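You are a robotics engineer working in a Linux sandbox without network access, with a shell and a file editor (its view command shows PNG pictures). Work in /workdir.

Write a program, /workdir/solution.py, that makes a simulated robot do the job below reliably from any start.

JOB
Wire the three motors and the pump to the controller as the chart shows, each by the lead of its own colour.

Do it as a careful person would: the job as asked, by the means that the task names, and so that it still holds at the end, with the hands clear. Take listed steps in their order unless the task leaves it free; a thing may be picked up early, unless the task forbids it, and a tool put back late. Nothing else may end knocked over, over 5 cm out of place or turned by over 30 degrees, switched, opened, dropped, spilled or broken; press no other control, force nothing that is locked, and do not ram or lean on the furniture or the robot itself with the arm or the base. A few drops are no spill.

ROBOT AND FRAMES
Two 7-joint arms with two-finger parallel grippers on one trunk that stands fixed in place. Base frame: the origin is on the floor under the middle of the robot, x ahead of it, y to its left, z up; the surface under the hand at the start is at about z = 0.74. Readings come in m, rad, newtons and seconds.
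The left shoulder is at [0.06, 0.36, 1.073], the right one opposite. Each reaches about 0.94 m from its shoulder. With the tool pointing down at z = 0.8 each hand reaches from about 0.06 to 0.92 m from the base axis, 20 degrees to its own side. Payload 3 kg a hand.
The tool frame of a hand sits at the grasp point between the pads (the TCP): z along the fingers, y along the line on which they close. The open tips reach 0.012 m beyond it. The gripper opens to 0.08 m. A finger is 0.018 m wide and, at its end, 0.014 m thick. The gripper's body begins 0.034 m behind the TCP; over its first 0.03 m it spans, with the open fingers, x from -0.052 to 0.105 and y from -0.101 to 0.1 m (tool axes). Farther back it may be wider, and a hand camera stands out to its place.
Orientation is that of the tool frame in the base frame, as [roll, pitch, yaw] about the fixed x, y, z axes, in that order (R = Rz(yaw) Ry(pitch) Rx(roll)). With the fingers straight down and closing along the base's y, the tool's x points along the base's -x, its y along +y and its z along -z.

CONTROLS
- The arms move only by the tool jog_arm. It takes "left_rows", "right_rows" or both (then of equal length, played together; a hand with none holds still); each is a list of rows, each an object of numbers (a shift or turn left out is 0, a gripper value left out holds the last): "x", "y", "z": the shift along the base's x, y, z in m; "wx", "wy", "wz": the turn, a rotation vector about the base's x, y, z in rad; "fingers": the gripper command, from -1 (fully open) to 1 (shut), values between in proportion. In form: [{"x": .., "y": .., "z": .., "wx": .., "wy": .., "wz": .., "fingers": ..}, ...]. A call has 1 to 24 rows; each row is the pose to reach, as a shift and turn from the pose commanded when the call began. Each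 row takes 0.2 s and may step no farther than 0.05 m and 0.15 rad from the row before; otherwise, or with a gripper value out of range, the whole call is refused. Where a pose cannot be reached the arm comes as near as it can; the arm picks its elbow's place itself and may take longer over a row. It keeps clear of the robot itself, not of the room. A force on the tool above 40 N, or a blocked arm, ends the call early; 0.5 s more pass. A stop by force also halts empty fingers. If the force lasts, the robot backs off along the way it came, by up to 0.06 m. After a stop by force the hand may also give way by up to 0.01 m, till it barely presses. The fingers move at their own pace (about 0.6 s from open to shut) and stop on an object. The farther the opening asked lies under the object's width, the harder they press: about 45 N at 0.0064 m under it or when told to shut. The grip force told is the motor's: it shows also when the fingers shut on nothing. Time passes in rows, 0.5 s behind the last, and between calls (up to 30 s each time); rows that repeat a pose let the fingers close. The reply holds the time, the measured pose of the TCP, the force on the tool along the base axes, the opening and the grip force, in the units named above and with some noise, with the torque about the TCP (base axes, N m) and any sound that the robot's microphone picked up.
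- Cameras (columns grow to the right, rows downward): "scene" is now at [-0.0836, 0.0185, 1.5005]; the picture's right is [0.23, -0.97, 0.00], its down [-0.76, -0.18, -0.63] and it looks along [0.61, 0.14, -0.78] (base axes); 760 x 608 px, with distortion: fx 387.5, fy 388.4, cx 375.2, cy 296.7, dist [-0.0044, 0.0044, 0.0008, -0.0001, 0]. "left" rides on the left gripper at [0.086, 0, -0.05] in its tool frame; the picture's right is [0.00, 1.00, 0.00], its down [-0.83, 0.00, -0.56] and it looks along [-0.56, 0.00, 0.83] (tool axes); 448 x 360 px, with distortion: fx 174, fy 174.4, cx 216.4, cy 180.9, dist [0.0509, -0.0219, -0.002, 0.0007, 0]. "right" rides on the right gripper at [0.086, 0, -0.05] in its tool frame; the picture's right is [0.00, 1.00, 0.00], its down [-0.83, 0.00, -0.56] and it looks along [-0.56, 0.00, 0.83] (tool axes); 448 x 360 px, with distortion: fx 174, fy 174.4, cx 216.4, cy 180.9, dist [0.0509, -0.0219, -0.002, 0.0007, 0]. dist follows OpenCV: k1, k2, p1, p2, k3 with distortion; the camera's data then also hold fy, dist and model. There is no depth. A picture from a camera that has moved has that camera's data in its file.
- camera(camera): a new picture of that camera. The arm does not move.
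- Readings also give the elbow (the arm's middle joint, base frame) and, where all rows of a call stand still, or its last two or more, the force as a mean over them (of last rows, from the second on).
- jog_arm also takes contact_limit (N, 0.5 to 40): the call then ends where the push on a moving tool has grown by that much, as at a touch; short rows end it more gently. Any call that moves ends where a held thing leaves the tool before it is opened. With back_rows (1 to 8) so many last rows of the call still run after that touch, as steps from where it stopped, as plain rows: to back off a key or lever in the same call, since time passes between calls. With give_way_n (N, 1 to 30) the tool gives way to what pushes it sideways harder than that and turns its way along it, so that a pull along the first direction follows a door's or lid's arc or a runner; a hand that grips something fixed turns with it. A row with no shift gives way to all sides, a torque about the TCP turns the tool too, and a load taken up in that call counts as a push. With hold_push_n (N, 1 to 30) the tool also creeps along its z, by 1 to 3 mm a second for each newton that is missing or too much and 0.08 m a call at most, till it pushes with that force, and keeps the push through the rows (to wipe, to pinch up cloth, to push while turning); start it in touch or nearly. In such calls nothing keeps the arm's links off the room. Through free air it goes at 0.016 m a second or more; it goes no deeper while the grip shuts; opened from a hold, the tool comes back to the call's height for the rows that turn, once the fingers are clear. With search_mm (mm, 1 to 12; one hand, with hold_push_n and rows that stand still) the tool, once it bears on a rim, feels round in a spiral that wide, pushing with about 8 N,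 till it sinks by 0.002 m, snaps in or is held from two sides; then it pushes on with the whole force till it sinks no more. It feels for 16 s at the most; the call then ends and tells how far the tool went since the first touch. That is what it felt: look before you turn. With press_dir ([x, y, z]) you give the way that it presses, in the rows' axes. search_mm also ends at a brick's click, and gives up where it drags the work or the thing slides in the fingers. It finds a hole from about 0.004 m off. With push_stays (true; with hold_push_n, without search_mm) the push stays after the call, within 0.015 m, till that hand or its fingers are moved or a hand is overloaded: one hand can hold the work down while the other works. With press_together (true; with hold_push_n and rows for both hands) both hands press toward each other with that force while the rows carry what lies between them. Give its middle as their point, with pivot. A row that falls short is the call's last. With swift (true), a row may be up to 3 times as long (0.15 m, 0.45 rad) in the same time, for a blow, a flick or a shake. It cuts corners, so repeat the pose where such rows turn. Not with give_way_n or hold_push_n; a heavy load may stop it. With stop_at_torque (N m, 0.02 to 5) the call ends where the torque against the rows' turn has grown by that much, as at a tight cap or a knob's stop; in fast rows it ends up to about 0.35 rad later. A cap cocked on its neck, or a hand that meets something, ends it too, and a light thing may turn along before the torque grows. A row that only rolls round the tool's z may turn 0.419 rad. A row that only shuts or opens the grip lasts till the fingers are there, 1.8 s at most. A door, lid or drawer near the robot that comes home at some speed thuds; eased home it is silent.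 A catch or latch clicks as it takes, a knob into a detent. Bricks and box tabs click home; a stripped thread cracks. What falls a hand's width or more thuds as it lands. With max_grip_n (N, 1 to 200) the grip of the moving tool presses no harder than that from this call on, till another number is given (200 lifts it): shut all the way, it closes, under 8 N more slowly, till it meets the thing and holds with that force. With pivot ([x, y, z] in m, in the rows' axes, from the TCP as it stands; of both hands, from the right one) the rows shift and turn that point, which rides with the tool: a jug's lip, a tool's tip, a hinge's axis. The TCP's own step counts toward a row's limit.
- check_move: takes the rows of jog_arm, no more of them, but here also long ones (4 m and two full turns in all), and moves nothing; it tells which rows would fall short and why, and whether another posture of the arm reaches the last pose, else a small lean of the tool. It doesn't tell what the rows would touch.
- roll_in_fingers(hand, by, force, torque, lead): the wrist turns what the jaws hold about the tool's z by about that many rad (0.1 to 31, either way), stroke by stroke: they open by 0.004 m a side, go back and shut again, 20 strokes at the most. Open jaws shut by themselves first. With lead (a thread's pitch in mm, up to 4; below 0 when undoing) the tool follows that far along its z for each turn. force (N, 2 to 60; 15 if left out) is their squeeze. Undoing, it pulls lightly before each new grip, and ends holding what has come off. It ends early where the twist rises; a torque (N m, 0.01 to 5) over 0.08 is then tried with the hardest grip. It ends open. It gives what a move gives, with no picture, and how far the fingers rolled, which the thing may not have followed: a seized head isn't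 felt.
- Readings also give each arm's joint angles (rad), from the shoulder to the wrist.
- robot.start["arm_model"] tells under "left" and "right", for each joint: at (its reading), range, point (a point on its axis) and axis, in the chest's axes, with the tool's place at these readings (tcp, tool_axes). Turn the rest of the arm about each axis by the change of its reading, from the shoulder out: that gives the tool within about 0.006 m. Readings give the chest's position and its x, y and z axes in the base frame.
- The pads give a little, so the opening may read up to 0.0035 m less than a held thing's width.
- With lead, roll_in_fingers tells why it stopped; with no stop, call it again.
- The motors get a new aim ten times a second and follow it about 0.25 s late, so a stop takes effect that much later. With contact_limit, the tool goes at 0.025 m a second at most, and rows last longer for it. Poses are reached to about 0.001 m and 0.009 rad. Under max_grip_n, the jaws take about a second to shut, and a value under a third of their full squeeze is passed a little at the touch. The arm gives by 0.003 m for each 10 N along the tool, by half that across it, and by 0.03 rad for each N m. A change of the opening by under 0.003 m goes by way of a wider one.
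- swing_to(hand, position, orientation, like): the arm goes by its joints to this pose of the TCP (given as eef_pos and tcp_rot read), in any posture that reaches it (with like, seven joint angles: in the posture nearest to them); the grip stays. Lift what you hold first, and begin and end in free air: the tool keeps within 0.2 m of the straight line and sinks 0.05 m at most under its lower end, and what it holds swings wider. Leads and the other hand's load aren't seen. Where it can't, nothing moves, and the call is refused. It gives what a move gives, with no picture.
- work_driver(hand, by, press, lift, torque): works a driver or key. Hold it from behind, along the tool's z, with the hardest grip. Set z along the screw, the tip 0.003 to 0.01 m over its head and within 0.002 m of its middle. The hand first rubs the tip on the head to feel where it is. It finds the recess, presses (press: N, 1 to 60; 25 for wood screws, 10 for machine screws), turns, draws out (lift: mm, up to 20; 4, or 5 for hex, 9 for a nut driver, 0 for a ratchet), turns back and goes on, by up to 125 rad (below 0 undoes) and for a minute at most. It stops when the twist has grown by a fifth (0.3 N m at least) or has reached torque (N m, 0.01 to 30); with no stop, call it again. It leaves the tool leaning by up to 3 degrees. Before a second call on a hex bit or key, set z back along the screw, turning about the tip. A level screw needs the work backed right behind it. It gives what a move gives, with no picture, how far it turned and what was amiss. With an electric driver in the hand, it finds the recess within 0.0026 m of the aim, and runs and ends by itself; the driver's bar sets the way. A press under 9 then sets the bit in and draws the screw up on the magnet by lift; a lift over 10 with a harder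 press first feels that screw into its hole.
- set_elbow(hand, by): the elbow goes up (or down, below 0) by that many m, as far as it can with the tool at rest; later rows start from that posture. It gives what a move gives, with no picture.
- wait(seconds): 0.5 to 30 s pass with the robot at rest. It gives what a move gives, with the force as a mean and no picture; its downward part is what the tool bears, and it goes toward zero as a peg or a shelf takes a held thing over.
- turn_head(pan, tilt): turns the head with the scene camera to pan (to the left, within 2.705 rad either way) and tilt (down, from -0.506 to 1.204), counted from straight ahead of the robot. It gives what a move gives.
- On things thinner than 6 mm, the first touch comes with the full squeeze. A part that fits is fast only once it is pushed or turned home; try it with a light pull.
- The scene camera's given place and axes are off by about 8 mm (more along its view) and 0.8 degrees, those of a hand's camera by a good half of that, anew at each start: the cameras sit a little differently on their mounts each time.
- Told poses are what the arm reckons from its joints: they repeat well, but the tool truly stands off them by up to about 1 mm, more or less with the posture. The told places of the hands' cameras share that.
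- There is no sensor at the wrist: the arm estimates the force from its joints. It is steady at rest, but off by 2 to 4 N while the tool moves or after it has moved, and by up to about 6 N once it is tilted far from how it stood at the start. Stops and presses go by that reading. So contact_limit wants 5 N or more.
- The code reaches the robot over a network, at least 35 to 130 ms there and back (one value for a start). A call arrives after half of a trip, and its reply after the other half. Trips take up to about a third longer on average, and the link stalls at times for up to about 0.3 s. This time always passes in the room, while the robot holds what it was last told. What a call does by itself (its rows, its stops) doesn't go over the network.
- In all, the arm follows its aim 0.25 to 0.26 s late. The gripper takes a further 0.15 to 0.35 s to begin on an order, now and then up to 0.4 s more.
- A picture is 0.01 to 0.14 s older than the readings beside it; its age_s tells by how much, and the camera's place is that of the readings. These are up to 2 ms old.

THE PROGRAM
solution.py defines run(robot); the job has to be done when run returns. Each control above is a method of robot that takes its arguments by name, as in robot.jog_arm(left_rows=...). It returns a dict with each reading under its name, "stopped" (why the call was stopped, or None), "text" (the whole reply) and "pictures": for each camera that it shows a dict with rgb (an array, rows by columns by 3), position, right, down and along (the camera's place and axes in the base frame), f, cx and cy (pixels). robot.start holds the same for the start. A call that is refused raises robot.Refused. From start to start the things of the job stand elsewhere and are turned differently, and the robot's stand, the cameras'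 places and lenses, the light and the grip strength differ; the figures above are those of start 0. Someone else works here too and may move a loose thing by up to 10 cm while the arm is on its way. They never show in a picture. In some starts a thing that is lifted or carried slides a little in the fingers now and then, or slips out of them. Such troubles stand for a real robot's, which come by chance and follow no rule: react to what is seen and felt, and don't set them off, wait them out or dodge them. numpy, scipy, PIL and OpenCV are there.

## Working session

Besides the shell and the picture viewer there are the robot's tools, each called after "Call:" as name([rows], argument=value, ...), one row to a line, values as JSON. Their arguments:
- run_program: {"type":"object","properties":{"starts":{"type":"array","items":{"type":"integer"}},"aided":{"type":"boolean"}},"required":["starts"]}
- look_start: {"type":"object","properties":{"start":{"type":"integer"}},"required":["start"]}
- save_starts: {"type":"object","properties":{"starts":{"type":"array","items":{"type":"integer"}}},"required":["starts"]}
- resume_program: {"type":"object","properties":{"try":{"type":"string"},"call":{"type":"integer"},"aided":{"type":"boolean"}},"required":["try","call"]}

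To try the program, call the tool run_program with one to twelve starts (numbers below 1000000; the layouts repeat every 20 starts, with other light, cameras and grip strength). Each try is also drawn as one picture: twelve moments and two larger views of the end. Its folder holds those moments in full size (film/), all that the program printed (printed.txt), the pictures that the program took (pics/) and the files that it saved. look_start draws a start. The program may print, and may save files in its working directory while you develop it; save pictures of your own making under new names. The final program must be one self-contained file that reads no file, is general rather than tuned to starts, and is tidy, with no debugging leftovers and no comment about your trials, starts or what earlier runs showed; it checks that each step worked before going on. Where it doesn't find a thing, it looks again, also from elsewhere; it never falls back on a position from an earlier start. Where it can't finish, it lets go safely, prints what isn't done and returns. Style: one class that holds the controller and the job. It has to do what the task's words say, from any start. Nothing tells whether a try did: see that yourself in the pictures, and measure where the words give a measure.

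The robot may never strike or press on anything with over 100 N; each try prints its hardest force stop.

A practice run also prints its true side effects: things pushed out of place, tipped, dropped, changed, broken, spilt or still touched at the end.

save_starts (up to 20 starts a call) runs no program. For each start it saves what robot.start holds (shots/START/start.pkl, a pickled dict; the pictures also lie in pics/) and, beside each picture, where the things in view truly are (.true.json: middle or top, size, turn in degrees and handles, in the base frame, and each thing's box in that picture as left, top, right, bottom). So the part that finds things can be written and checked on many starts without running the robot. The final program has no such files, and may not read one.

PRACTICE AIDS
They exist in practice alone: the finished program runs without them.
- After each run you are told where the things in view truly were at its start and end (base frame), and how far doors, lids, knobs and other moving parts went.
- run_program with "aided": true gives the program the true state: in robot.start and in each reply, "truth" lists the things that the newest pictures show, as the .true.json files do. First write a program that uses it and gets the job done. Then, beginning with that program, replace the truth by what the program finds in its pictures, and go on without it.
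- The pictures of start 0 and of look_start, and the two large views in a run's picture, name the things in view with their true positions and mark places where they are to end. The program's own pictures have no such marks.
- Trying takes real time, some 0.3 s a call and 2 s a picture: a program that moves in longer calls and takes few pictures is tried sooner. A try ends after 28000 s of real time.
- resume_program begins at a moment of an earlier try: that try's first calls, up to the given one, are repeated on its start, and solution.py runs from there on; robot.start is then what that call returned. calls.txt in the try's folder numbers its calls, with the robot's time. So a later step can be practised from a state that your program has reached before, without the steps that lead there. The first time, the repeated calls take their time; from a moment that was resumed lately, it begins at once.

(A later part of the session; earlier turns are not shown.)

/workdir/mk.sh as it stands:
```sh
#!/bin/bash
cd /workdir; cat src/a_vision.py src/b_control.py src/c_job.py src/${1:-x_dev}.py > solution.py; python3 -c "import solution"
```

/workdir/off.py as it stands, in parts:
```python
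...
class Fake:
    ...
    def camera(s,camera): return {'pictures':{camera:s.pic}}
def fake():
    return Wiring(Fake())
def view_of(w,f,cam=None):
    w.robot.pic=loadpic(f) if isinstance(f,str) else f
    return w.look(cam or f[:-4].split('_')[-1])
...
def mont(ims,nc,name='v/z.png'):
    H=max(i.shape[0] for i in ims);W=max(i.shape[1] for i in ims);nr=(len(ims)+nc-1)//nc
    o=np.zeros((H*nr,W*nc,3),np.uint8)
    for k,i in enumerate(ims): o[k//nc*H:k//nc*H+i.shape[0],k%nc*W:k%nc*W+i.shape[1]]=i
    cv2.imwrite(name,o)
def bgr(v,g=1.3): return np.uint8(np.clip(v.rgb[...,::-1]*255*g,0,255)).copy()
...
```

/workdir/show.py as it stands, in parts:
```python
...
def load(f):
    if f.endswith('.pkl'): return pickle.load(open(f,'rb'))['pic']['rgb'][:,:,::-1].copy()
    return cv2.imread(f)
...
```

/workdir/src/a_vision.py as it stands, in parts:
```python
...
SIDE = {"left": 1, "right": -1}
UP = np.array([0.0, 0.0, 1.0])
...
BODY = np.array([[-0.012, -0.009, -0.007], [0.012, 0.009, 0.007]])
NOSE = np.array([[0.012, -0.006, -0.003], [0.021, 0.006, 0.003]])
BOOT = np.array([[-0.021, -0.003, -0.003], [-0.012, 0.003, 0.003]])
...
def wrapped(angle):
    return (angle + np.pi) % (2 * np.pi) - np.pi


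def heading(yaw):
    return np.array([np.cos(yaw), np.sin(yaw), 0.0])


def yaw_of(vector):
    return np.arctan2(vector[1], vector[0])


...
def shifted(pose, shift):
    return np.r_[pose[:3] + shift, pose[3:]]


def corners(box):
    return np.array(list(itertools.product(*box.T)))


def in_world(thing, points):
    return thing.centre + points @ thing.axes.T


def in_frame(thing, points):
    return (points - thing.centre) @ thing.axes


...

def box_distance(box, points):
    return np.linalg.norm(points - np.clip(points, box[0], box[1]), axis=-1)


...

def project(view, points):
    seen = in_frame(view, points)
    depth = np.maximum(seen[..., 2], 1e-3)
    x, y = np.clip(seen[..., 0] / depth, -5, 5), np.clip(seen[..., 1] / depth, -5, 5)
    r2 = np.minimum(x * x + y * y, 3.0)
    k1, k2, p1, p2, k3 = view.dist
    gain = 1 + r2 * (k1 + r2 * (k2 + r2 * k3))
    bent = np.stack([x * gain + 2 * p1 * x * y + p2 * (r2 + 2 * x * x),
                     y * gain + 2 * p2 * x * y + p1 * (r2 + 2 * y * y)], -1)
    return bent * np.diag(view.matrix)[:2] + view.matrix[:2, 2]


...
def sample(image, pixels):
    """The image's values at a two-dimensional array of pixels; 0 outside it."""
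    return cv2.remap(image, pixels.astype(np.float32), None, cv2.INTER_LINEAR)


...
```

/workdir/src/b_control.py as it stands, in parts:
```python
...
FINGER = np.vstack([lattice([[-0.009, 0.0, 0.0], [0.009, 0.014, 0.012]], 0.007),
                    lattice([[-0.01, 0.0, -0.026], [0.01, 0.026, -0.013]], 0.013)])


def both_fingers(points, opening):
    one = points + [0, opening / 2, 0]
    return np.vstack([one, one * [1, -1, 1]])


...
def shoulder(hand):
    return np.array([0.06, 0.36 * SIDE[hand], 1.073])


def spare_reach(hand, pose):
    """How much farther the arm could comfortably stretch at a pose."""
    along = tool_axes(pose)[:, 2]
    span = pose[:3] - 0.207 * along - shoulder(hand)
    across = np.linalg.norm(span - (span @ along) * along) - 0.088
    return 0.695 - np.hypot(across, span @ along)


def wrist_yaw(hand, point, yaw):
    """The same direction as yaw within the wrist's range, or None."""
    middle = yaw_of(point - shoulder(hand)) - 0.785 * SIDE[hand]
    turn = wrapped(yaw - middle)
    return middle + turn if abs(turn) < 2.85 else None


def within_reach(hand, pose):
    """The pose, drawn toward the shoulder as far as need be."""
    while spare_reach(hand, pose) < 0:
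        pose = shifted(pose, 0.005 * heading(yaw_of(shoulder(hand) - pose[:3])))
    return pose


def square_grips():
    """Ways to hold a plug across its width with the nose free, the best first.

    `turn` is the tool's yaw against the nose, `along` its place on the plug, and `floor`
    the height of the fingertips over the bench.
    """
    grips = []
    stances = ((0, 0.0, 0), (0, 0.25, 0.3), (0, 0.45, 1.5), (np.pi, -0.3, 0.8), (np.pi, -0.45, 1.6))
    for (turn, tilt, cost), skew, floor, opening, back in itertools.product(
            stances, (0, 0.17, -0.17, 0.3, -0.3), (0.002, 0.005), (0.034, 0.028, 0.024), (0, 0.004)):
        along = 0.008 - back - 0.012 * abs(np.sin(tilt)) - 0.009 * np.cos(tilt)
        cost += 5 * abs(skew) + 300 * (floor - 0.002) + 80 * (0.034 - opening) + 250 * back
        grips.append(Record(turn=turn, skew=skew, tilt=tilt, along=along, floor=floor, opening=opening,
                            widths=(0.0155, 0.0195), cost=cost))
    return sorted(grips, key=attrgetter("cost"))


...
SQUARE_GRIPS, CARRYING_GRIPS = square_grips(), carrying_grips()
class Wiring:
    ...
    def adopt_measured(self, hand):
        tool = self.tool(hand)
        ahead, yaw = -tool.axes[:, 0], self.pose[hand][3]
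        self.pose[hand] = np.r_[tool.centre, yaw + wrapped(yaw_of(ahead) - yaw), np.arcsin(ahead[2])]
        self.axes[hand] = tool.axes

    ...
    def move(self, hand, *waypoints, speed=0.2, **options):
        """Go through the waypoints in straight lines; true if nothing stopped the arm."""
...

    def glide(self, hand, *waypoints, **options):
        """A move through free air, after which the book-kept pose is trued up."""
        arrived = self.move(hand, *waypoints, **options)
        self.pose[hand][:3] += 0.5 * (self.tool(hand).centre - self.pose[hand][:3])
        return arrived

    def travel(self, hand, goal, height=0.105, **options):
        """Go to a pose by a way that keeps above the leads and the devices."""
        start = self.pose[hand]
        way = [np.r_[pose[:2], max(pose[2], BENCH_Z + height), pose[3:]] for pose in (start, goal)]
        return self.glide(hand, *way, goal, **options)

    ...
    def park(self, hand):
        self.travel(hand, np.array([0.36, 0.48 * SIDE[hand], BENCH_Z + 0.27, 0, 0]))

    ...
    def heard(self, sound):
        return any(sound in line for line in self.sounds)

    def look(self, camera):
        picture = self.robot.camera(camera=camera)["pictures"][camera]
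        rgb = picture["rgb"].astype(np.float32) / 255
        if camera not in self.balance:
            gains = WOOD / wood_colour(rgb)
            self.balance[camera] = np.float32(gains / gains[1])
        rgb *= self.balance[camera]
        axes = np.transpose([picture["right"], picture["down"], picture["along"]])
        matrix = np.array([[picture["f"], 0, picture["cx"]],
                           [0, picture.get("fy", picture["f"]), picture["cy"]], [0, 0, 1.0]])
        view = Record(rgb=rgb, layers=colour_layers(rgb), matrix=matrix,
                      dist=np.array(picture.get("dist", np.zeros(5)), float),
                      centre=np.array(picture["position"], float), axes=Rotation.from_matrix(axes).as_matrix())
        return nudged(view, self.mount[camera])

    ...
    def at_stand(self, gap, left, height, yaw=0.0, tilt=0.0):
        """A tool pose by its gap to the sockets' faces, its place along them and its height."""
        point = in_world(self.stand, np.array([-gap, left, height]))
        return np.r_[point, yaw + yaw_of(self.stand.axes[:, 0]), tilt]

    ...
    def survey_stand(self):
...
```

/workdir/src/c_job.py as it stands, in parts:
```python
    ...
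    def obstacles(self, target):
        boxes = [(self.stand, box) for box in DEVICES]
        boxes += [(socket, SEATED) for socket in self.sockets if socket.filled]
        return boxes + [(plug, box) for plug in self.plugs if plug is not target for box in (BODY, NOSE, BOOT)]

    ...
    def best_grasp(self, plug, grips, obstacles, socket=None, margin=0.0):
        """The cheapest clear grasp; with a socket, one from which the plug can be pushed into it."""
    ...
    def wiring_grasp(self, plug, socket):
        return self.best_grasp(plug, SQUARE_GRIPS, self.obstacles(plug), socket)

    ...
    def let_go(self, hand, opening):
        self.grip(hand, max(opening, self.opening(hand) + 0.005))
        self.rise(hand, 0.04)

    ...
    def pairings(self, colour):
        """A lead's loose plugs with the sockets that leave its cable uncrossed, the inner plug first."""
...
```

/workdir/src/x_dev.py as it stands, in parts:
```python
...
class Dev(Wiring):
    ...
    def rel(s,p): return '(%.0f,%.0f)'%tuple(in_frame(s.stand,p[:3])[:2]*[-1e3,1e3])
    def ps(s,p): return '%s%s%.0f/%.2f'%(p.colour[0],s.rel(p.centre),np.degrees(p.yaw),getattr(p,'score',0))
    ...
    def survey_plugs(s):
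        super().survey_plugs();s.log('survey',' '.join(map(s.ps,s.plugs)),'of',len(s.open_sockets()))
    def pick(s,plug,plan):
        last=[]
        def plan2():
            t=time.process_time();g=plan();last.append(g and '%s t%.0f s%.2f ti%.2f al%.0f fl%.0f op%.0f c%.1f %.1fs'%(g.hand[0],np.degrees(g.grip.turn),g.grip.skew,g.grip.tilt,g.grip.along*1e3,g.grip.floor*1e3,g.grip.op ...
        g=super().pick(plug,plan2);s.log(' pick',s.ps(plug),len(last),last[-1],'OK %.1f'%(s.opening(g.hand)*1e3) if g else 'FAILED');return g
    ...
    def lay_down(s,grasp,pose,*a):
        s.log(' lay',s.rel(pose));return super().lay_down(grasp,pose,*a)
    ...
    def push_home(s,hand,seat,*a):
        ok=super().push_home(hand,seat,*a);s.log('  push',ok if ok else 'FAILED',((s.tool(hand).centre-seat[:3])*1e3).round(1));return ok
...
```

```bash
cd /workdir && cat > p.sh <<'EOF'
#!/bin/bash
for r in "$@"; do echo "== $r"; sed 's/  *$//' runs/$r/printed.txt | cut -c1-210; done
EOF
chmod +x p.sh; ./p.sh 010_start0 010_start6
```

```text
== 010_start0
47 #31 stand [0.6797 0.1101 0.7392] 0.29 [array([ 2. ,  1.2, -0.8, -5.3, -4.8,  4.8]), array([-2.8, -6.3,  1.7, -8. , -1.9, -2.6])]
51 #33 survey g(178,6)56/1.58 g(216,29)58/1.50 b(137,-128)102/1.41 y(71,32)-58/1.40 y(35,59)-54/1.39 r(217,136)-114/1.38 b(94,-120)102/1.37 r(245,155)-100/1.35 of 8
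65 #40  pick g(177,4)58/1.54 2 r t0 s0.00 ti0.00 al-1 fl2 op34 c0.0 0.0s OK 17.3
69 #42   held [ 4.3 -0.3 -1.8] [0. 3. 0.] 0.90 true [ 0.2 -0.3  1.4] 90 -89.0
71 #44    ~ stopped in row 8 (right hand): the force on the tool changed by as much as was asked; the commanded pose now l []
73 #45    ~ stopped in row 9 (right hand): it sank and bears again, or is held from two sides; the commanded pose is now t ['heard: snap']
76 #45   push True [-2.5  0.8  0.4]
82 #49 survey g(213,26)74/1.53 r(215,134)-114/1.39 b(93,-121)102/1.38 r(242,152)-104/1.38 y(34,57)-52/1.36 b(136,-130)102/1.36 y(69,30)-56/1.35 of 7
92 #55  pick g(214,26)74/1.51 2 r t0 s0.00 ti0.00 al-1 fl2 op34 c0.1 0.0s OK 17.1
96 #57   held [ 3.6 -0.3 -1.6] [0. 3. 0.] 0.78 true [0.  0.1 1.7] 90 -89.0
98 #59    ~ stopped in row 10 (right hand): the force on the tool changed by as much as was asked; the commanded pose now  []
100 #60    ~ stopped in row 9 (right hand): it sank and bears again, or is held from two sides; the commanded pose is now t ['heard: snap']
103 #60   push True [-0.4  0.3 -0.3]
108 #64 survey b(93,-121)102/1.41 r(215,134)-114/1.40 y(70,30)-54/1.39 r(243,152)-100/1.37 b(136,-130)102/1.36 y(34,56)-54/1.34 of 6
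115 #69    shut 22.6
116 #70  pick b(93,-121)100/1.49 2 r t-90 s0.00 ti0.00 al0 fl11 op38 c2.3 0.0s OK 22.6
116 #70  lay (176,-65)
125 #76 survey b(176,-68)118/1.47 r(215,134)-114/1.40 r(243,152)-100/1.38 b(140,-123)80/1.37 y(34,57)-52/1.37 y(69,30)-56/1.35 of 6
134 #82  pick b(141,-123)80/1.44 2 r t0 s0.00 ti0.00 al-1 fl5 op34 c1.0 0.0s OK 16.9
138 #84   held [ 3.6 -0.2 -1.1] [ 0. -1.  1.] 0.75 true [0.7 0.3 1.5] 91 -89.0
140 #86    ~ stopped in row 10 (right hand): the force on the tool changed by as much as was asked; the commanded pose now  []
143 #87    ~ stopped in row 9 (right hand): it sank and bears again, or is held from two sides; the commanded pose is now t ['heard: snap']
148 #87   push True [-0.5  0.1 -0.4]
158 #95 survey r(243,152)-102/1.47 r(215,134)-116/1.46 y(69,30)-56/1.39 y(34,57)-52/1.33 b(9,-22)10/1.02 of 5
163 #97  pick y(69,30)-56/1.39 1 r t0 s0.30 ti0.45 al-9 fl2 op28 c4.5 0.1s FAILED
172 #103 survey r(242,152)-102/1.48 r(214,134)-116/1.47 y(68,30)-56/1.35 y(34,57)-52/1.35 b(8,-20)8/1.07 of 5
176 #105  pick y(68,30)-56/1.35 1 r t0 s0.30 ti0.45 al-9 fl2 op28 c4.5 0.1s FAILED
185 #111 survey r(242,153)-102/1.48 r(214,134)-116/1.48 y(70,30)-54/1.39 y(34,57)-52/1.35 b(9,-29)34/1.07 of 5
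193 #114  pick y(70,29)-58/1.40 2 None FAILED
205 #121 survey r(242,153)-102/1.48 r(214,134)-116/1.46 y(70,30)-54/1.37 y(34,57)-54/1.37 b(9,-29)34/1.07 of 5
209 #123  pick y(70,30)-54/1.37 1 r t0 s0.30 ti0.45 al-5 fl2 op34 c3.3 0.1s FAILED
218 #129 survey r(243,152)-102/1.48 r(215,134)-116/1.46 y(70,30)-54/1.38 y(34,57)-52/1.37 b(7,-28)34/1.05 of 5
235 #137    ~ stopped in row 1 (right hand): the force on the tool changed by as much as was asked; the commanded pose now l []
239 #139  pick y(66,29)-52/0.98 3 r t0 s0.30 ti0.45 al-5 fl2 op24 c3.8 0.1s FAILED
248 #145 survey r(242,152)-102/1.48 r(214,134)-118/1.48 y(70,31)-56/1.38 y(34,57)-52/1.36 b(8,-21)10/1.06 of 5
258 #151  pick y(67,29)-54/1.00 2 r t0 s0.30 ti0.45 al-5 fl2 op24 c3.8 0.1s OK 17.3
261 #153   held [ 2.3 -1.1 -0.6] [-0.  1.  0.] 0.42 true [ 0.  -1.1  0.6] 90 -91.0
263 #155    ~ stopped in row 9 (right hand): the force on the tool changed by as much as was asked; the commanded pose now l []
266 #156    ~ stopped in row 9 (right hand): it sank and bears again, or is held from two sides; the commanded pose is now t ['heard: snap']
273 #156   push True [-0.6  0.9  0.3]
284 #164 survey r(281,139)-142/1.54 r(203,-46)-120/1.46 b(9,-20)8/1.09 y(14,42)124/1.05 of 4
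299 #171  pick r(205,-44)-122/1.32 2 l t0 s-0.17 ti0.00 al-1 fl2 op34 c0.9 0.0s OK 17.3
305 #174   held [ 0.6  0.4 -0.6] [ 0. -2. -1.] 0.91 true [-0.6  0.1  0.9] 93 -90.0
307 #176    ~ stopped in row 10 (left hand): the force on the tool changed by as much as was asked; the commanded pose now l []
310 #177    ~ stopped in row 9 (left hand): it sank and bears again, or is held from two sides; the commanded pose is now th ['heard: snap']
313 #177   push True [ 2.2 -0.4 -0.9]
325 #185 survey y(36,148)-26/1.40 b(20,0)106/1.16 of 3
339 #192  pick y(38,148)-32/1.46 2 l t180 s0.30 ti-0.30 al-4 fl5 op34 c3.6 0.1s OK 17.3
339 #193    ~ stopped in row 8 (left hand): the held thing left the tool; the commanded pose is now the measured one []
342 #193  lay (41,150)
358 #202 survey b(20,0)106/1.18 y(23,107)16/1.15 of 3
368 #207    ~ stopped in row 1 (left hand): the force on the tool changed by as much as was asked; the commanded pose now li []
373 #209  pick y(24,105)14/1.31 2 l t180 s-0.17 ti-0.45 al-5 fl2 op34 c2.5 0.0s FAILED
386 #216 survey y(21,104)12/1.18 b(20,0)106/1.18 of 3
400 #223  pick y(21,103)8/1.32 2 l t180 s0.00 ti-0.45 al-5 fl5 op34 c2.5 0.0s OK 16.9
402 #225   held [-2.5  1.5 -4.2] [-0.  0. -0.] 0.89 true [0.7 0.2 0.9] 87 -90.0
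404 #227    ~ stopped in row 10 (left hand): the force on the tool changed by as much as was asked; the commanded pose now l []
406 #228    ~ stopped in row 9 (left hand): it sank and bears again, or is held from two sides; the commanded pose is now th ['heard: snap']
415 #228   push True [ 0.4 -0.2  1.1]
431 #237 survey b(19,0)106/1.14 of 2
Not done: a red socket has no plug in it.
Not done: a blue socket has no plug in it.
436 #238 end

== 010_start6
44 #31 stand [0.7803 0.0115 0.7393] -0.01 [array([  5.4,   0.9,  10.4,   5.2,  -9.1, -10.7]), array([ 3.6, -2.5, -6.1,  6. , -7.2, -6.7])]
48 #33 survey g(190,-40)78/1.54 g(147,-50)78/1.54 b(100,-102)106/1.48 r(189,22)-82/1.47 r(233,16)-82/1.45 b(57,-92)104/1.44 y(90,165)-102/1.29 y(47,157)-100/1.27 of 8
58 #39  pick r(188,20)-82/1.46 2 l t0 s0.00 ti0.00 al-1 fl2 op34 c0.0 0.0s OK 17.6
62 #41   held [ 0.6  1.  -0.7] [ 0.  1. -1.] 0.82 true [-1.3 -0.4  1.6] 90 -91.0
63 #43    ~ stopped in row 11 (left hand): the force on the tool changed by as much as was asked; the commanded pose now l []
66 #44    ~ stopped in row 9 (left hand): it sank and bears again, or is held from two sides; the commanded pose is now th ['heard: snap']
69 #44   push True [ 2.2 -0.3 -1. ]
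74 #48 survey g(189,-40)78/1.55 g(146,-50)80/1.54 b(100,-102)106/1.47 r(232,16)-80/1.47 b(57,-92)104/1.45 y(90,165)-102/1.28 y(46,157)-102/1.27 of 7
83 #54  pick r(231,12)-78/1.25 2 l t0 s0.00 ti0.25 al-4 fl2 op34 c0.3 0.0s OK 17.6
87 #56   held [-2.2  0.8 -0.2] [ 0.  0. -1.] 0.80 true [-3.8 -1.3  0.6] 90 -91.0
89 #58    ~ stopped in row 10 (left hand): the force on the tool changed by as much as was asked; the commanded pose now l []
92 #59    ~ stopped in row 9 (left hand): it sank and bears again, or is held from two sides; the commanded pose is now th ['heard: snap']
98 #59   push True [ 4.4 -0.9  0.2]
102 #63 survey g(191,-40)78/1.55 g(148,-50)78/1.55 b(102,-102)104/1.49 b(59,-92)104/1.45 y(92,164)-102/1.29 y(49,156)-100/1.27 of 6
116 #70  pick g(147,-50)78/1.54 2 r t0 s0.00 ti0.00 al-1 fl2 op34 c0.0 0.0s OK 17.6
119 #72   held [ 4.3  1.5 -3.3] [ 0. -1. -1.] 0.86 true [-0.7 -0.4  1.3] 91 -90.0
121 #74    ~ stopped in row 9 (right hand): the force on the tool changed by as much as was asked; the commanded pose now l []
123 #75    ~ stopped in row 9 (right hand): it sank and bears again, or is held from two sides; the commanded pose is now t ['heard: snap']
130 #75   push True [ 2.  -2.4 -0. ]
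138 #81 survey g(190,-42)74/1.52 b(101,-101)104/1.43 b(58,-91)104/1.38 y(90,166)-98/1.36 y(47,159)-96/1.34 of 5
147 #87  pick g(191,-42)72/1.49 2 r t0 s0.00 ti0.25 al-4 fl2 op34 c0.3 0.0s OK 17.6
150 #89   held [ 2.9  1.8 -1.3] [ 0.  0. -0.] 0.85 true [-1.   0.6  1.6] 90 -90.0
152 #91    ~ stopped in row 8 (right hand): the force on the tool changed by as much as was asked; the commanded pose now l []
154 #92    ~ stopped in row 9 (right hand): it sank and bears again, or is held from two sides; the commanded pose is now t ['heard: snap']
160 #92   push True [ 0.1 -1.9  0.9]
168 #98 survey b(100,-102)104/1.42 b(58,-91)104/1.40 y(91,166)-98/1.33 y(47,158)-100/1.32 of 4
180 #104    shut 23.0
181 #105  pick y(90,166)-98/1.48 2 l t90 s0.00 ti0.00 al0 fl11 op38 c2.3 0.0s OK 23.0
181 #105  lay (162,52)
184 #107    ~ stopped in row 1 (left hand): the force on the tool changed by as much as was asked; the commanded pose now li []
190 #111 survey b(100,-103)106/1.45 y(162,53)-108/1.45 b(58,-92)104/1.42 y(46,156)-106/1.26 of 4
220 #123  pick y(44,156)-104/1.49 5 l t-90 s0.00 ti-0.30 al0 fl10 op38 c2.6 0.0s FAILED
223 #125 survey b(100,-103)106/1.47 y(161,53)-108/1.46 b(57,-93)104/1.44 y(46,156)-106/1.28 of 4
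254 #137  pick y(45,156)-100/1.48 5 l t-90 s0.00 ti-0.30 al0 fl10 op38 c2.7 0.0s FAILED
257 #139 survey b(99,-103)104/1.48 y(160,53)-108/1.46 b(56,-93)104/1.44 y(45,156)-106/1.26 of 4
271 #146  pick y(162,52)-108/1.45 2 r t180 s0.00 ti-0.30 al-4 fl2 op34 c0.9 0.0s OK 17.6
275 #148   held [-1.6 -0.5 -4. ] [ 0. -1.  0.] 0.93 true [-0.4 -0.3  1.2] 86 -90.0
277 #150    ~ stopped in row 8 (right hand): the force on the tool changed by as much as was asked; the commanded pose now l []
279 #151    ~ stopped in row 9 (right hand): it sank and bears again, or is held from two sides; the commanded pose is now t ['heard: snap']
285 #151   push True [-1.6 -1.3  1.9]
300 #160 survey b(101,-103)104/1.49 b(58,-92)102/1.48 of 3
336 #176  pick b(100,-102)102/1.52 5 r t-90 s0.00 ti0.00 al0 fl11 op38 c2.2 0.0s FAILED
342 #182 survey b(58,-92)102/1.49 b(100,-102)104/1.49 of 3
363 #193    shut 19.5
366 #196  pick b(101,-102)102/1.50 4 r t-90 s0.00 ti0.00 al0 fl11 op38 c2.2 0.0s FAILED
373 #202 survey b(108,-104)108/1.50 b(58,-92)100/1.49 of 3
386 #210  pick b(109,-104)110/1.45 3 r t0 s0.00 ti0.00 al-1 fl5 op34 c1.5 0.0s OK 17.3
386 #210  lay (175,-51)
401 #220 survey b(171,-49)118/1.52 b(58,-91)104/1.49 of 3
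415 #227  pick b(170,-51)118/1.52 2 l t180 s0.00 ti-0.30 al-4 fl2 op34 c0.8 0.0s OK 17.6
419 #229   held [ 0.2  0.  -0.2] [ 0. -0.  0.] 0.09 true [ 1.4 -0.7  2. ] 87 -88.0
421 #231    ~ stopped in row 9 (left hand): the force on the tool changed by as much as was asked; the commanded pose now li []
424 #232    ~ stopped in row 9 (left hand): it sank and bears again, or is held from two sides; the commanded pose is now th ['heard: snap']
426 #232   push True [-2.2 -0.7 -0.1]
441 #241 survey b(47,-86)-10/1.49 of 2
461 #248  pick b(45,-86)-4/1.41 2 r t0 s0.17 ti0.45 al-9 fl2 op34 c3.3 0.1s FAILED
468 #254 survey b(47,-84)0/1.40 of 2
471 #256  pick b(47,-84)0/1.40 1 r t0 s0.00 ti0.45 al-5 fl2 op34 c1.5 0.0s FAILED
479 #262 survey b(48,-85)0/1.41 of 2
487 #268  pick b(46,-84)-4/1.42 2 r t0 s0.00 ti0.45 al-5 fl5 op34 c2.4 0.1s OK 17.3
488 #270   held [ 2.1  1.6 -1.8] [ 0.  6. -0.] 0.79 true [-0.7 -0.1  1.5] 88 -91.0
490 #272    ~ stopped in row 7 (right hand): the force on the tool changed by as much as was asked; the commanded pose now l []
492 #273    ~ stopped in row 9 (right hand): it sank and bears again, or is held from two sides; the commanded pose is now t ['heard: snap']
498 #273   push True [-0.6 -1.6  1. ]
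508 #281 survey  of 1
Not done: a yellow socket has no plug in it.
511 #282 end
```

```bash
cd /workdir && cat > ov.py <<'EOF'
# top-down montage of the survey views of a run:  ov.py run [call numbers]
from off import *
import re
run=sys.argv[1]
D=pickle.load(open(f'runs/{run}/data.pkl','rb'));w=fake();w.mount=D['mount'];w.balance=D['balance'];st=D['stand']
want=[int(a) for a in sys.argv[2:]]
res=.002
G=in_world(st,np.stack(np.meshgrid(np.arange(.09,-.33,-res),np.arange(.45,-.40,-res),[.004],indexing='ij'),-1)[:,:,0])
ims=[]
for f in sorted(glob.glob(f'runs/{run}/pics/*.png'),key=lambda f:int(os.path.basename(f).split('_')[0])):
    n=int(os.path.basename(f).split('_')[0])
    if n<32 or (want and n not in want): continue
    p=json.load(open(f[:-4]+'.json'));c=in_frame(st,np.array(p['position']))
    if not want and not (abs(c[1])<.03 and c[2]>.2): continue
    v=view_of(w,f);im=sample(bgr(v,.62/np.median(v.rgb[...,0])),project(v,G));cv2.putText(im,str(n),(3,14),0,.5,(255,0,255),2);ims.append(im)
mont(ims,3);print(len(ims))
EOF
ls runs/010_start0/pics | grep png | tr '\n' ' '; python3 ov.py 010_start0 33 49 64 76 91 160 181 233; cp v/z.png v/z1.png; python3 ov.py 010_start6 33 48 63 81 98 111 156 216 237
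```

```text
000_left.png 000_right.png 000_scene.png 004_left.png 008_right.png 010_right.png 012_right.png 015_right.png 017_right.png 019_right.png 022_right.png 026_left.png 028_left.png 031_left.png 033_left.png 035_left.png 038_left.png 041_left.png 045_right.png 052_right.png 062_right.png 064_right.png 072_right.png 080_right.png 083_right.png 095_right.png 097_right.png 104_right.png 113_right.png 115_right.png 118_right.png 120_right.png 123_right.png 125_right.png 127_right.png 130_right.png 132_right.png 134_right.png 136_right.png 140_right.png 143_right.png 145_right.png 148_right.png 150_right.png 152_right.png 154_right.png 157_right.png 160_right.png 164_right.png 170_right.png 173_right.png 175_right.png 177_right.png 184_right.png 192_right.png 194_right.png 196_right.png 200_left.png 208_left.png 215_left.png 218_left.png 220_left.png 223_left.png 234_left.png 236_left.png 239_left.png 242_left.png 250_left.png 252_left.png 254_left.png 257_left.png 264_left.png 273_left.png 275_left.png 277_left.png 3
1
```

View /workdir/v/z1.png

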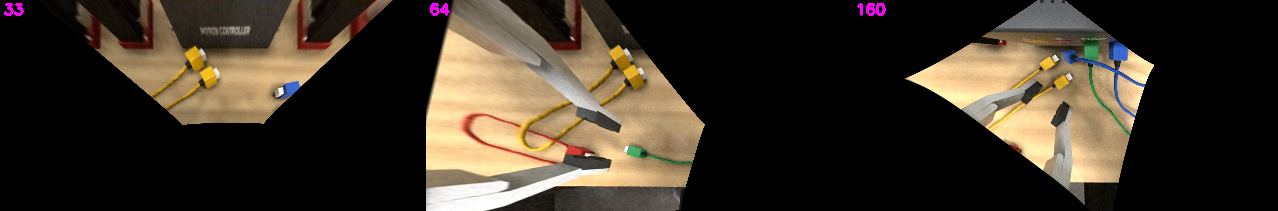

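View /workdir/v/z.png

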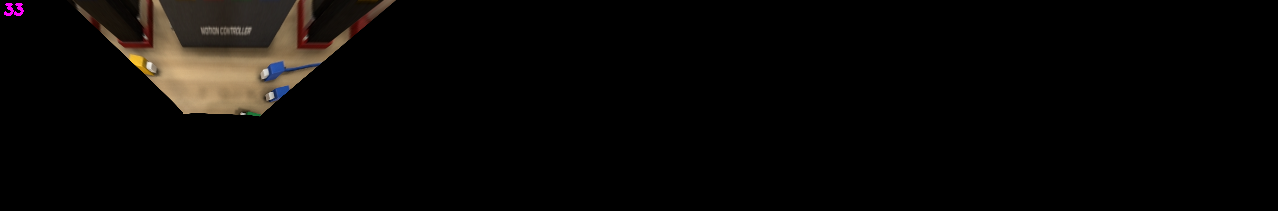

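```bash
cd /workdir && sed -n '1,12p' runs/010_start0/calls.txt | cut -c1-100; wc -l runs/010_start0/calls.txt; python3 ov.py 010_start0; cp v/z.png v/z1.png; python3 ov.py 010_start6
```

```text
1 3.2 s jog_arm
2 5.9 s jog_arm
3 6.1 s camera
4 9.2 s jog_arm
5 12.0 s jog_arm
6 12.2 s camera
7 14.1 s jog_arm
8 14.2 s camera
9 16.1 s jog_arm
10 16.2 s camera
11 18.4 s jog_arm
12 18.6 s camera
238 runs/010_start0/calls.txt
15
16
```

View /workdir/v/z1.png

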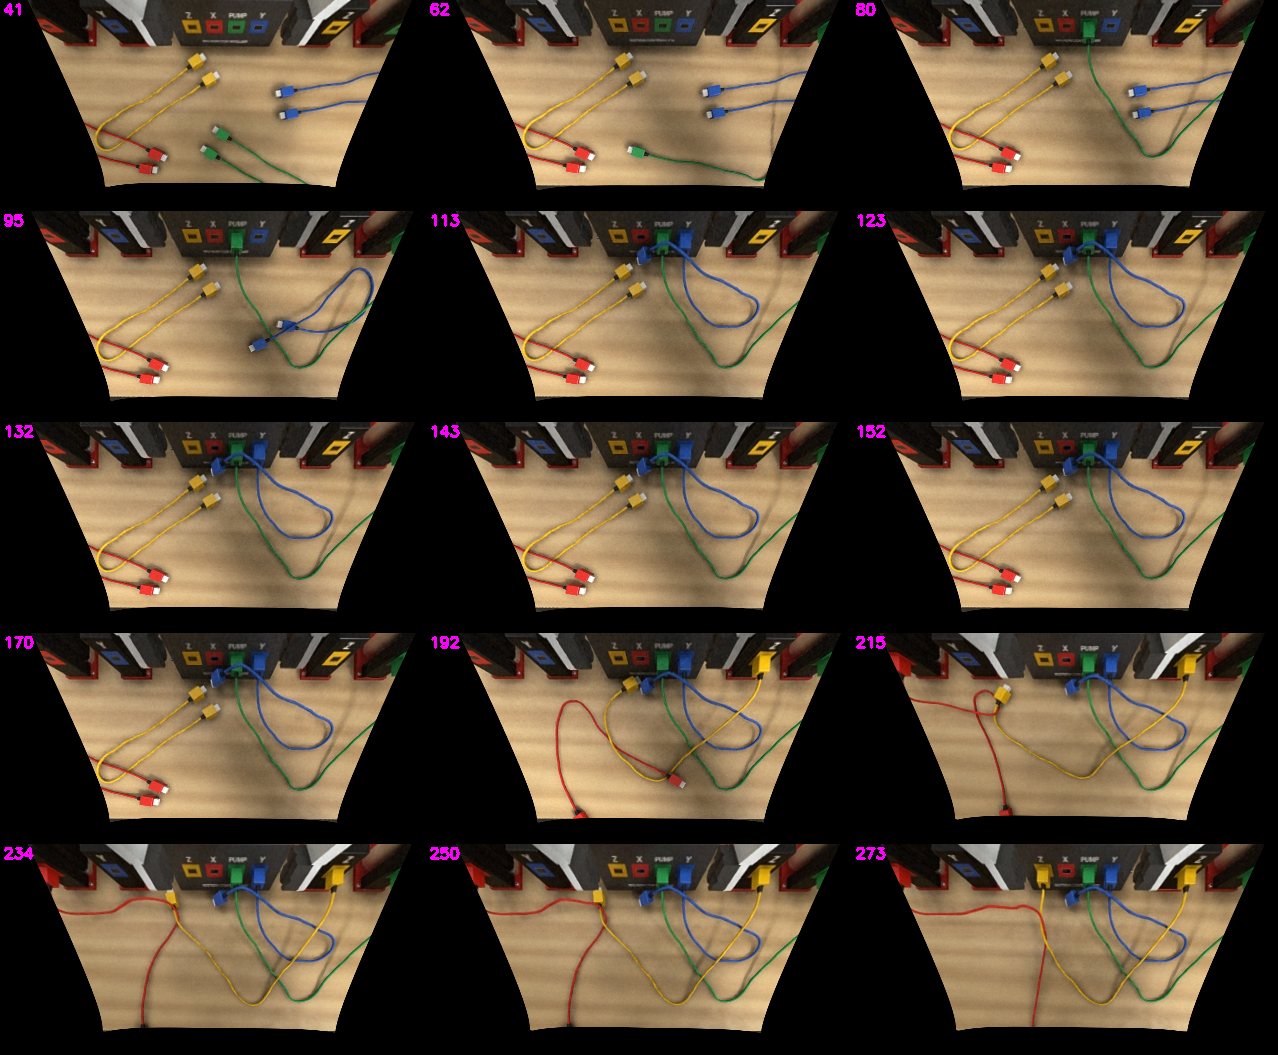

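View /workdir/v/z.png

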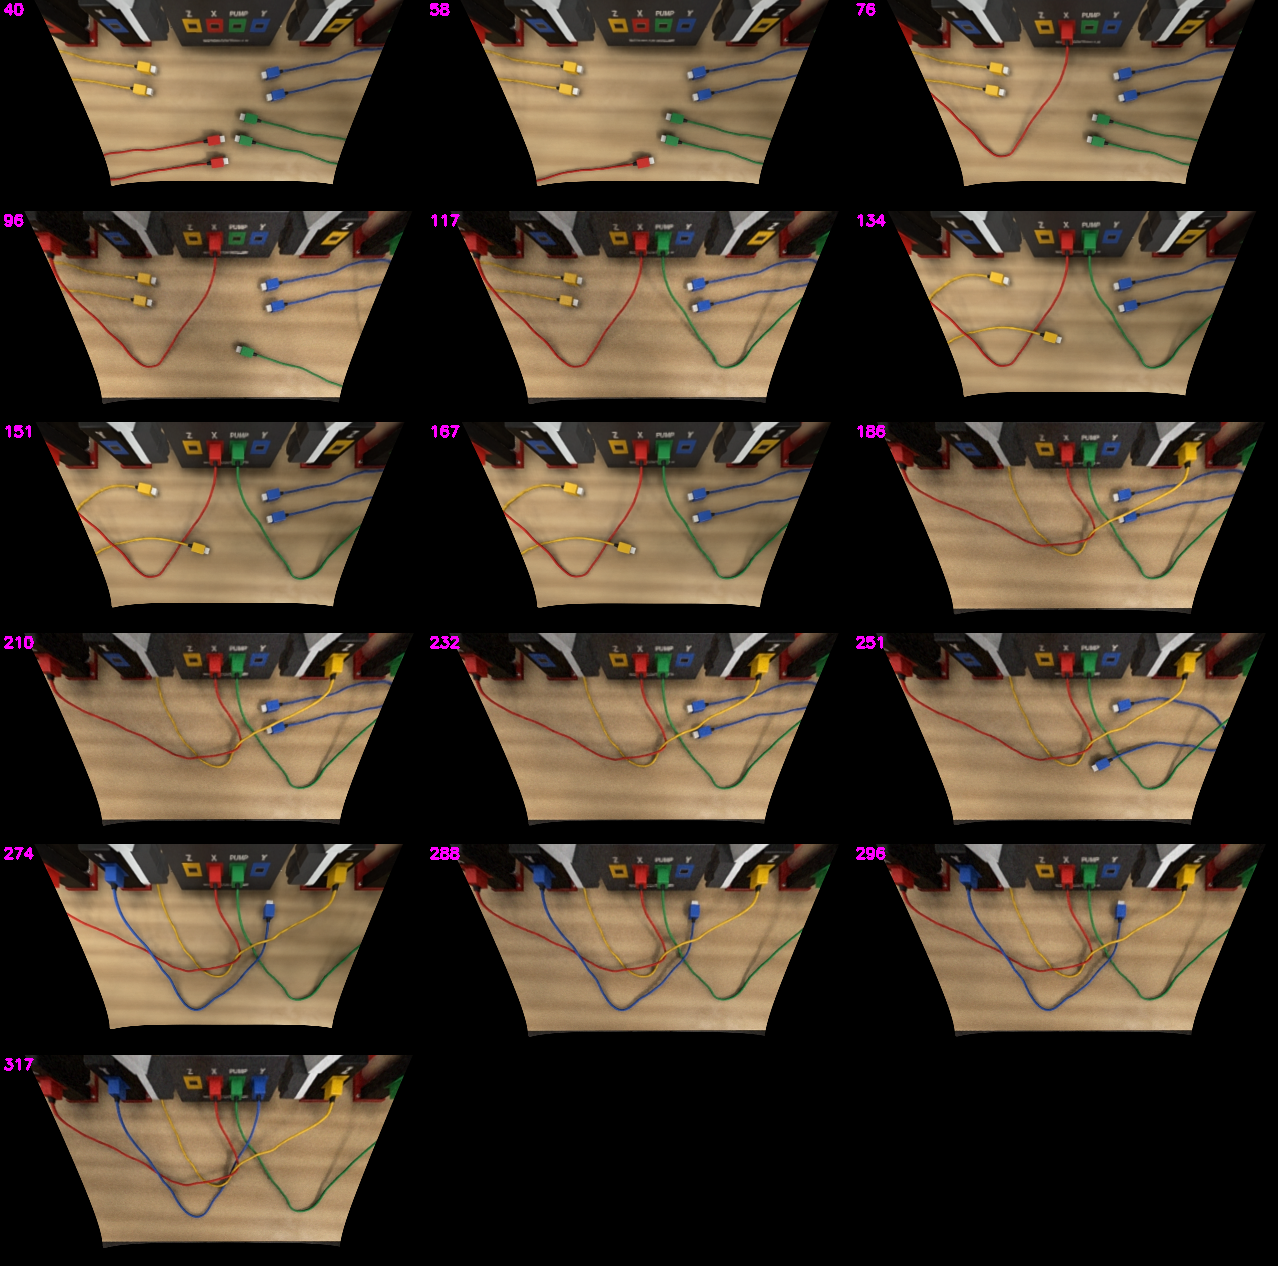

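```bash
cd /workdir && cat > ih.py <<'EOF'
from off import *
def held_data(runs):
    out=[]
    for run in runs:
        D=pickle.load(open(f'runs/{run}/data.pkl','rb'));w=fake();w.mount=D['mount'];w.balance=D['balance']
        cams=[int(l.split()[0]) for l in open(f'runs/{run}/calls.txt') if 'camera' in l]
        F=sorted(glob.glob(f'runs/{run}/pics/*.png'),key=lambda f:int(os.path.basename(f).split('_')[0]))[3:]
        for n,meant,t in D['notes']:
            out.append((run,n,view_of(w,F[cams.index(n)]),meant,t))
    return out
def crop(v,ps,sc=3):
    c=project(v,ps[0].centre);x0,y0=int(c[0])-45,int(c[1])-50
    im=cv2.resize(bgr(v,1.5)[y0:y0+95,x0:x0+90],None,fx=sc,fy=sc,interpolation=cv2.INTER_CUBIC)
    for p in ps[1:]:
      for b in (BODY,NOSE,BOOT):
        for q in (project(v,in_world(p,corners(b)))-[x0,y0]+.5)*sc-.5: cv2.circle(im,tuple(np.int32(q.round())),1,(255,0,255),-1)
    return im
if __name__=='__main__':
    ims=[]
    for run,n,v,meant,t in held_data(sys.argv[1:]):
        ims.append(crop(v,[meant,meant]))
    mont(ims,5)
EOF
python3 ih.py 010_start0 010_start6
```

```text
(no output)
```

View /workdir/v/z.png

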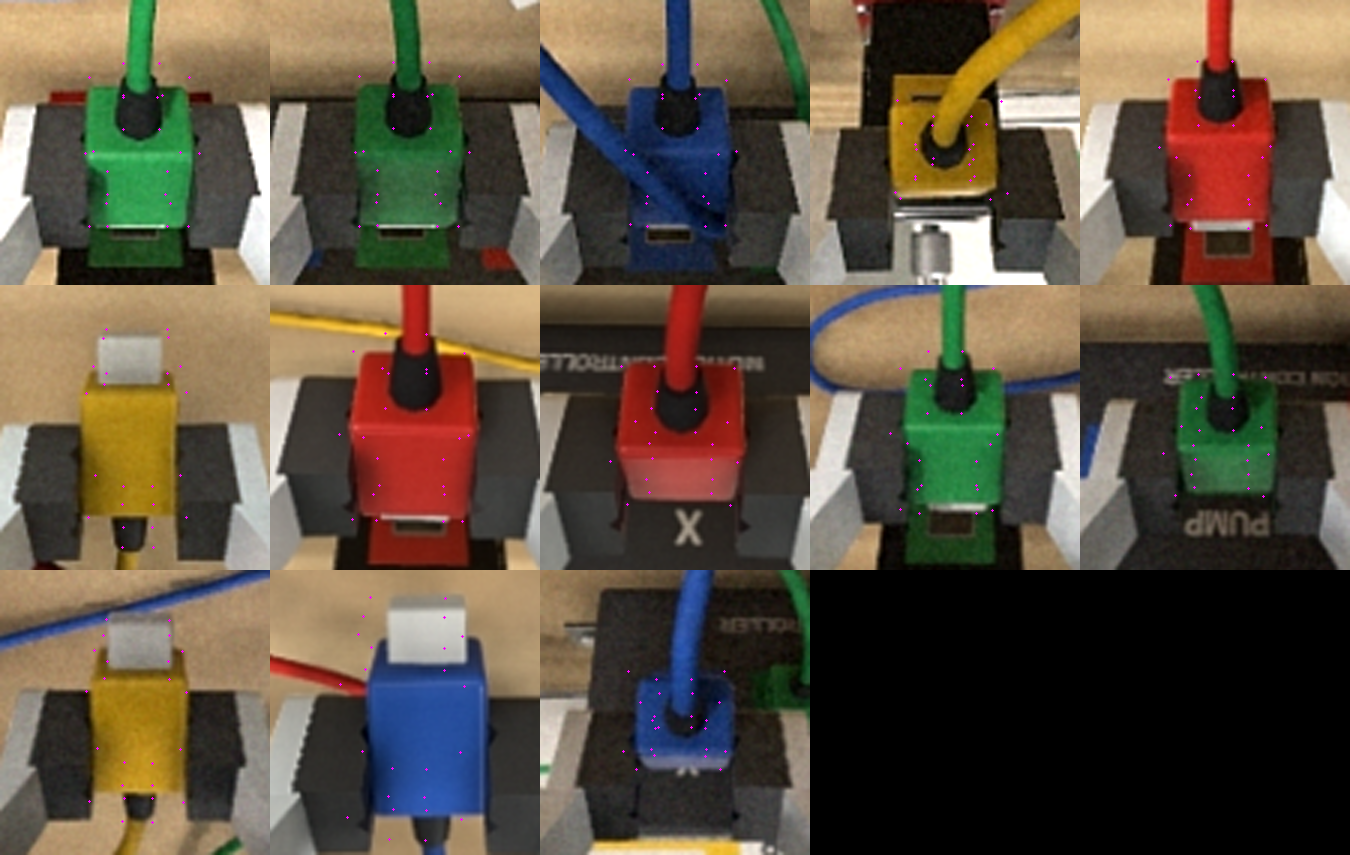

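```bash
cd /workdir && python3 - <<'EOF'
s=open('src/b_control.py').read()
old=s[s.index("    def glide("):s.index("    def travel(")]
new='''    def is_off(self, hand):
        """Whether the measured pose differs noticeably from the one asked for."""
        tool = self.tool(hand)
        return (np.linalg.norm(tool.centre - self.pose[hand][:3]) > 0.0007
                or Rotation.from_matrix(tool.axes.T @ self.axes[hand]).magnitude() > 0.01)

    def glide(self, hand, *waypoints, **options):
        """A move through free air that ends at rest and on its goal."""
        if not self.move(hand, *waypoints, **options):
            return False
        if self.is_off(hand):
            self.reply = self.robot.wait(seconds=0.5)
        if self.is_off(hand):
            self.adopt_measured(hand)
            return self.move(hand, waypoints[-1], speed=0.05)
        return True

'''
s=s.replace(old,new)
s=s.replace("0.36, 0.48 * SIDE[hand]","0.36, 0.58 * SIDE[hand]")
old=s[s.index("def wrist_yaw"):s.index("def within_reach")]
new='''def wrist_middle(hand, point):
    return yaw_of(point - shoulder(hand)) - 0.785 * SIDE[hand]


def wrist_yaw(hand, point, yaw):
    """The same direction as yaw within the wrist's range, or None."""
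    turn = wrapped(yaw - wrist_middle(hand, point))
    return wrist_middle(hand, point) + turn if abs(turn) < WRIST_RANGE else None


'''
s=s.replace(old,new)
old=s[s.index("def within_reach"):s.index("def square_grips")]
new='''def within_reach(hand, pose):
    """The pose, drawn toward the shoulder and turned back as far as need be."""
    for _ in range(100):
        if spare_reach(hand, pose) > 0:
            break
        pose = shifted(pose, 0.005 * heading(yaw_of(shoulder(hand) - pose[:3])))
    middle = wrist_middle(hand, pose[:3])
    return np.r_[pose[:3], np.clip(pose[3], middle - WRIST_RANGE, middle + WRIST_RANGE), pose[4]]


'''
s=s.replace(old,new)
s=s.replace('''

def both_fingers''','''WRIST_RANGE = 2.85


def both_fingers''',1).replace("0.013)])WRIST","0.013)])\nWRIST")
s=s.replace('''        axes = np.transpose([picture["right"], picture["down"], picture["along"]])
''','')
s=s.replace('''                      dist=np.array(picture.get("dist", np.zeros(5)), float),
                      centre=np.array(picture["position"], float), axes=Rotation.from_matrix(axes).as_matrix())
''','''                      dist=np.array(picture.get("dist", np.zeros(5)), float), **vars(camera_frame(picture)))
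''')
open('src/b_control.py','w').write(s)
s=open('src/a_vision.py').read()
s=s.replace('''def project(view, points):''','''def camera_frame(picture):
    axes = np.transpose([picture["right"], picture["down"], picture["along"]])
    return Record(centre=np.array(picture["position"], float), axes=Rotation.from_matrix(axes).as_matrix())


def project(view, points):''')
s=s.replace('''def box_distance(''','''def carried(thing, old, new):
    """A copy of a thing that rode along while a frame went from its old place to a new one."""
    return Record(**{**vars(thing), "centre": in_world(new, in_frame(old, thing.centre)),
                     "axes": new.axes @ old.axes.T @ thing.axes})


def box_distance(''')
open('src/a_vision.py','w').write(s)
EOF
sed -n '/^class Dev/,/^def run/p' src/x_dev.py | head -n -1 > /tmp/devcls.py
(echo; echo; echo "import pickle,time"; cat /tmp/devcls.py; cat <<'EOF'
def run(robot):
    np.set_printoptions(precision=3,suppress=True,linewidth=200)
    w=Dev(robot);w.survey_stand();w.survey_plugs()
    inward=w.stand.axes[:,0]
    def tr(c,tag):
        T=[t for t in w.robot.camera(camera='scene')['truth'] if t['name']==c+' plug']
        print(tag,[(w.rel(np.array(t['centre'])),t['centre'][2],t['yaw']+90,t.get('tilt'),round(np.ptp(t['foot_top_z']),3)) for t in T],np.linalg.norm(np.subtract(T[0]['centre'],T[-1]['centre'])).round(3) if T else '')
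        return T
    c='red'
    plug,sock=w.pairings(c)[0]
    grips=[g for g in SQUARE_GRIPS if g.turn]
    g=w.pick(plug,lambda:w.best_grasp(plug,grips,w.obstacles(plug),sock));h=g.hand
    side=np.sign(in_frame(w.stand,sock.centre)[1])
    for ang,R,dy in ((2.1,.5,0),(2.1,.45,0),(1.8,.48,0),(2.1,.48,-1),(2.1,.48,-2.1)):
        d=heading(side*ang);spot=w.at_stand(.17,side*.05,0)[:3]
        yaw=g.seat[3]+side*(ang+dy)
        P=lambda p:within_reach(h,np.r_[p,yaw,g.seat[4]])
        w.glide(h,P(spot+.25*UP+.1*d),P(spot+.56*UP));w.robot.wait(seconds=2);T=tr(c,'hang')
        w.glide(h,*[P(spot+R*(np.cos(e)*d+np.sin(e)*UP)) for e in np.radians([85,65,45,25,12])],speed=.1);T=tr(c,'laid')
        w.travel(h,shifted(g.seat,.03*UP-.065*inward),.075,speed=.12);T=tr(c,'wait')
    print(T[0])
    before=shifted(g.seat,-.018*inward);w.glide(h,before);w.push_home(h,g.seat);sock.filled=True;w.let_go(h,.023)
    w.survey_plugs();plug,s2=w.pairings(c)[0]
    g=w.pick(plug,lambda:w.wiring_grasp(plug,s2));h=g.hand
    d=heading(-side*1.9);P=lambda r:np.r_[sock.centre-.03*inward+r*d+.03*UP,g.pose[3:]]
    w.travel(h,P(.42),.075)
    for r in np.arange(.43,.56,.003):
        ok=w.move(h,P(r),P(r),P(r),speed=.015,contact_limit=6);f=np.array(w.reply[h+'_contact_force'])
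        print('%.3f:%.1f'%(r,-f@d),end=' ')
        if -f@d>12 or w.heard('pop'): break
    tr(c,'taut');w.move(h,P(.4));w.lay_down(g,g.pose)
    print(' '*2500)
EOF
) > src/x_exp.py; ./mk.sh x_exp
```

```text
(no output)
```

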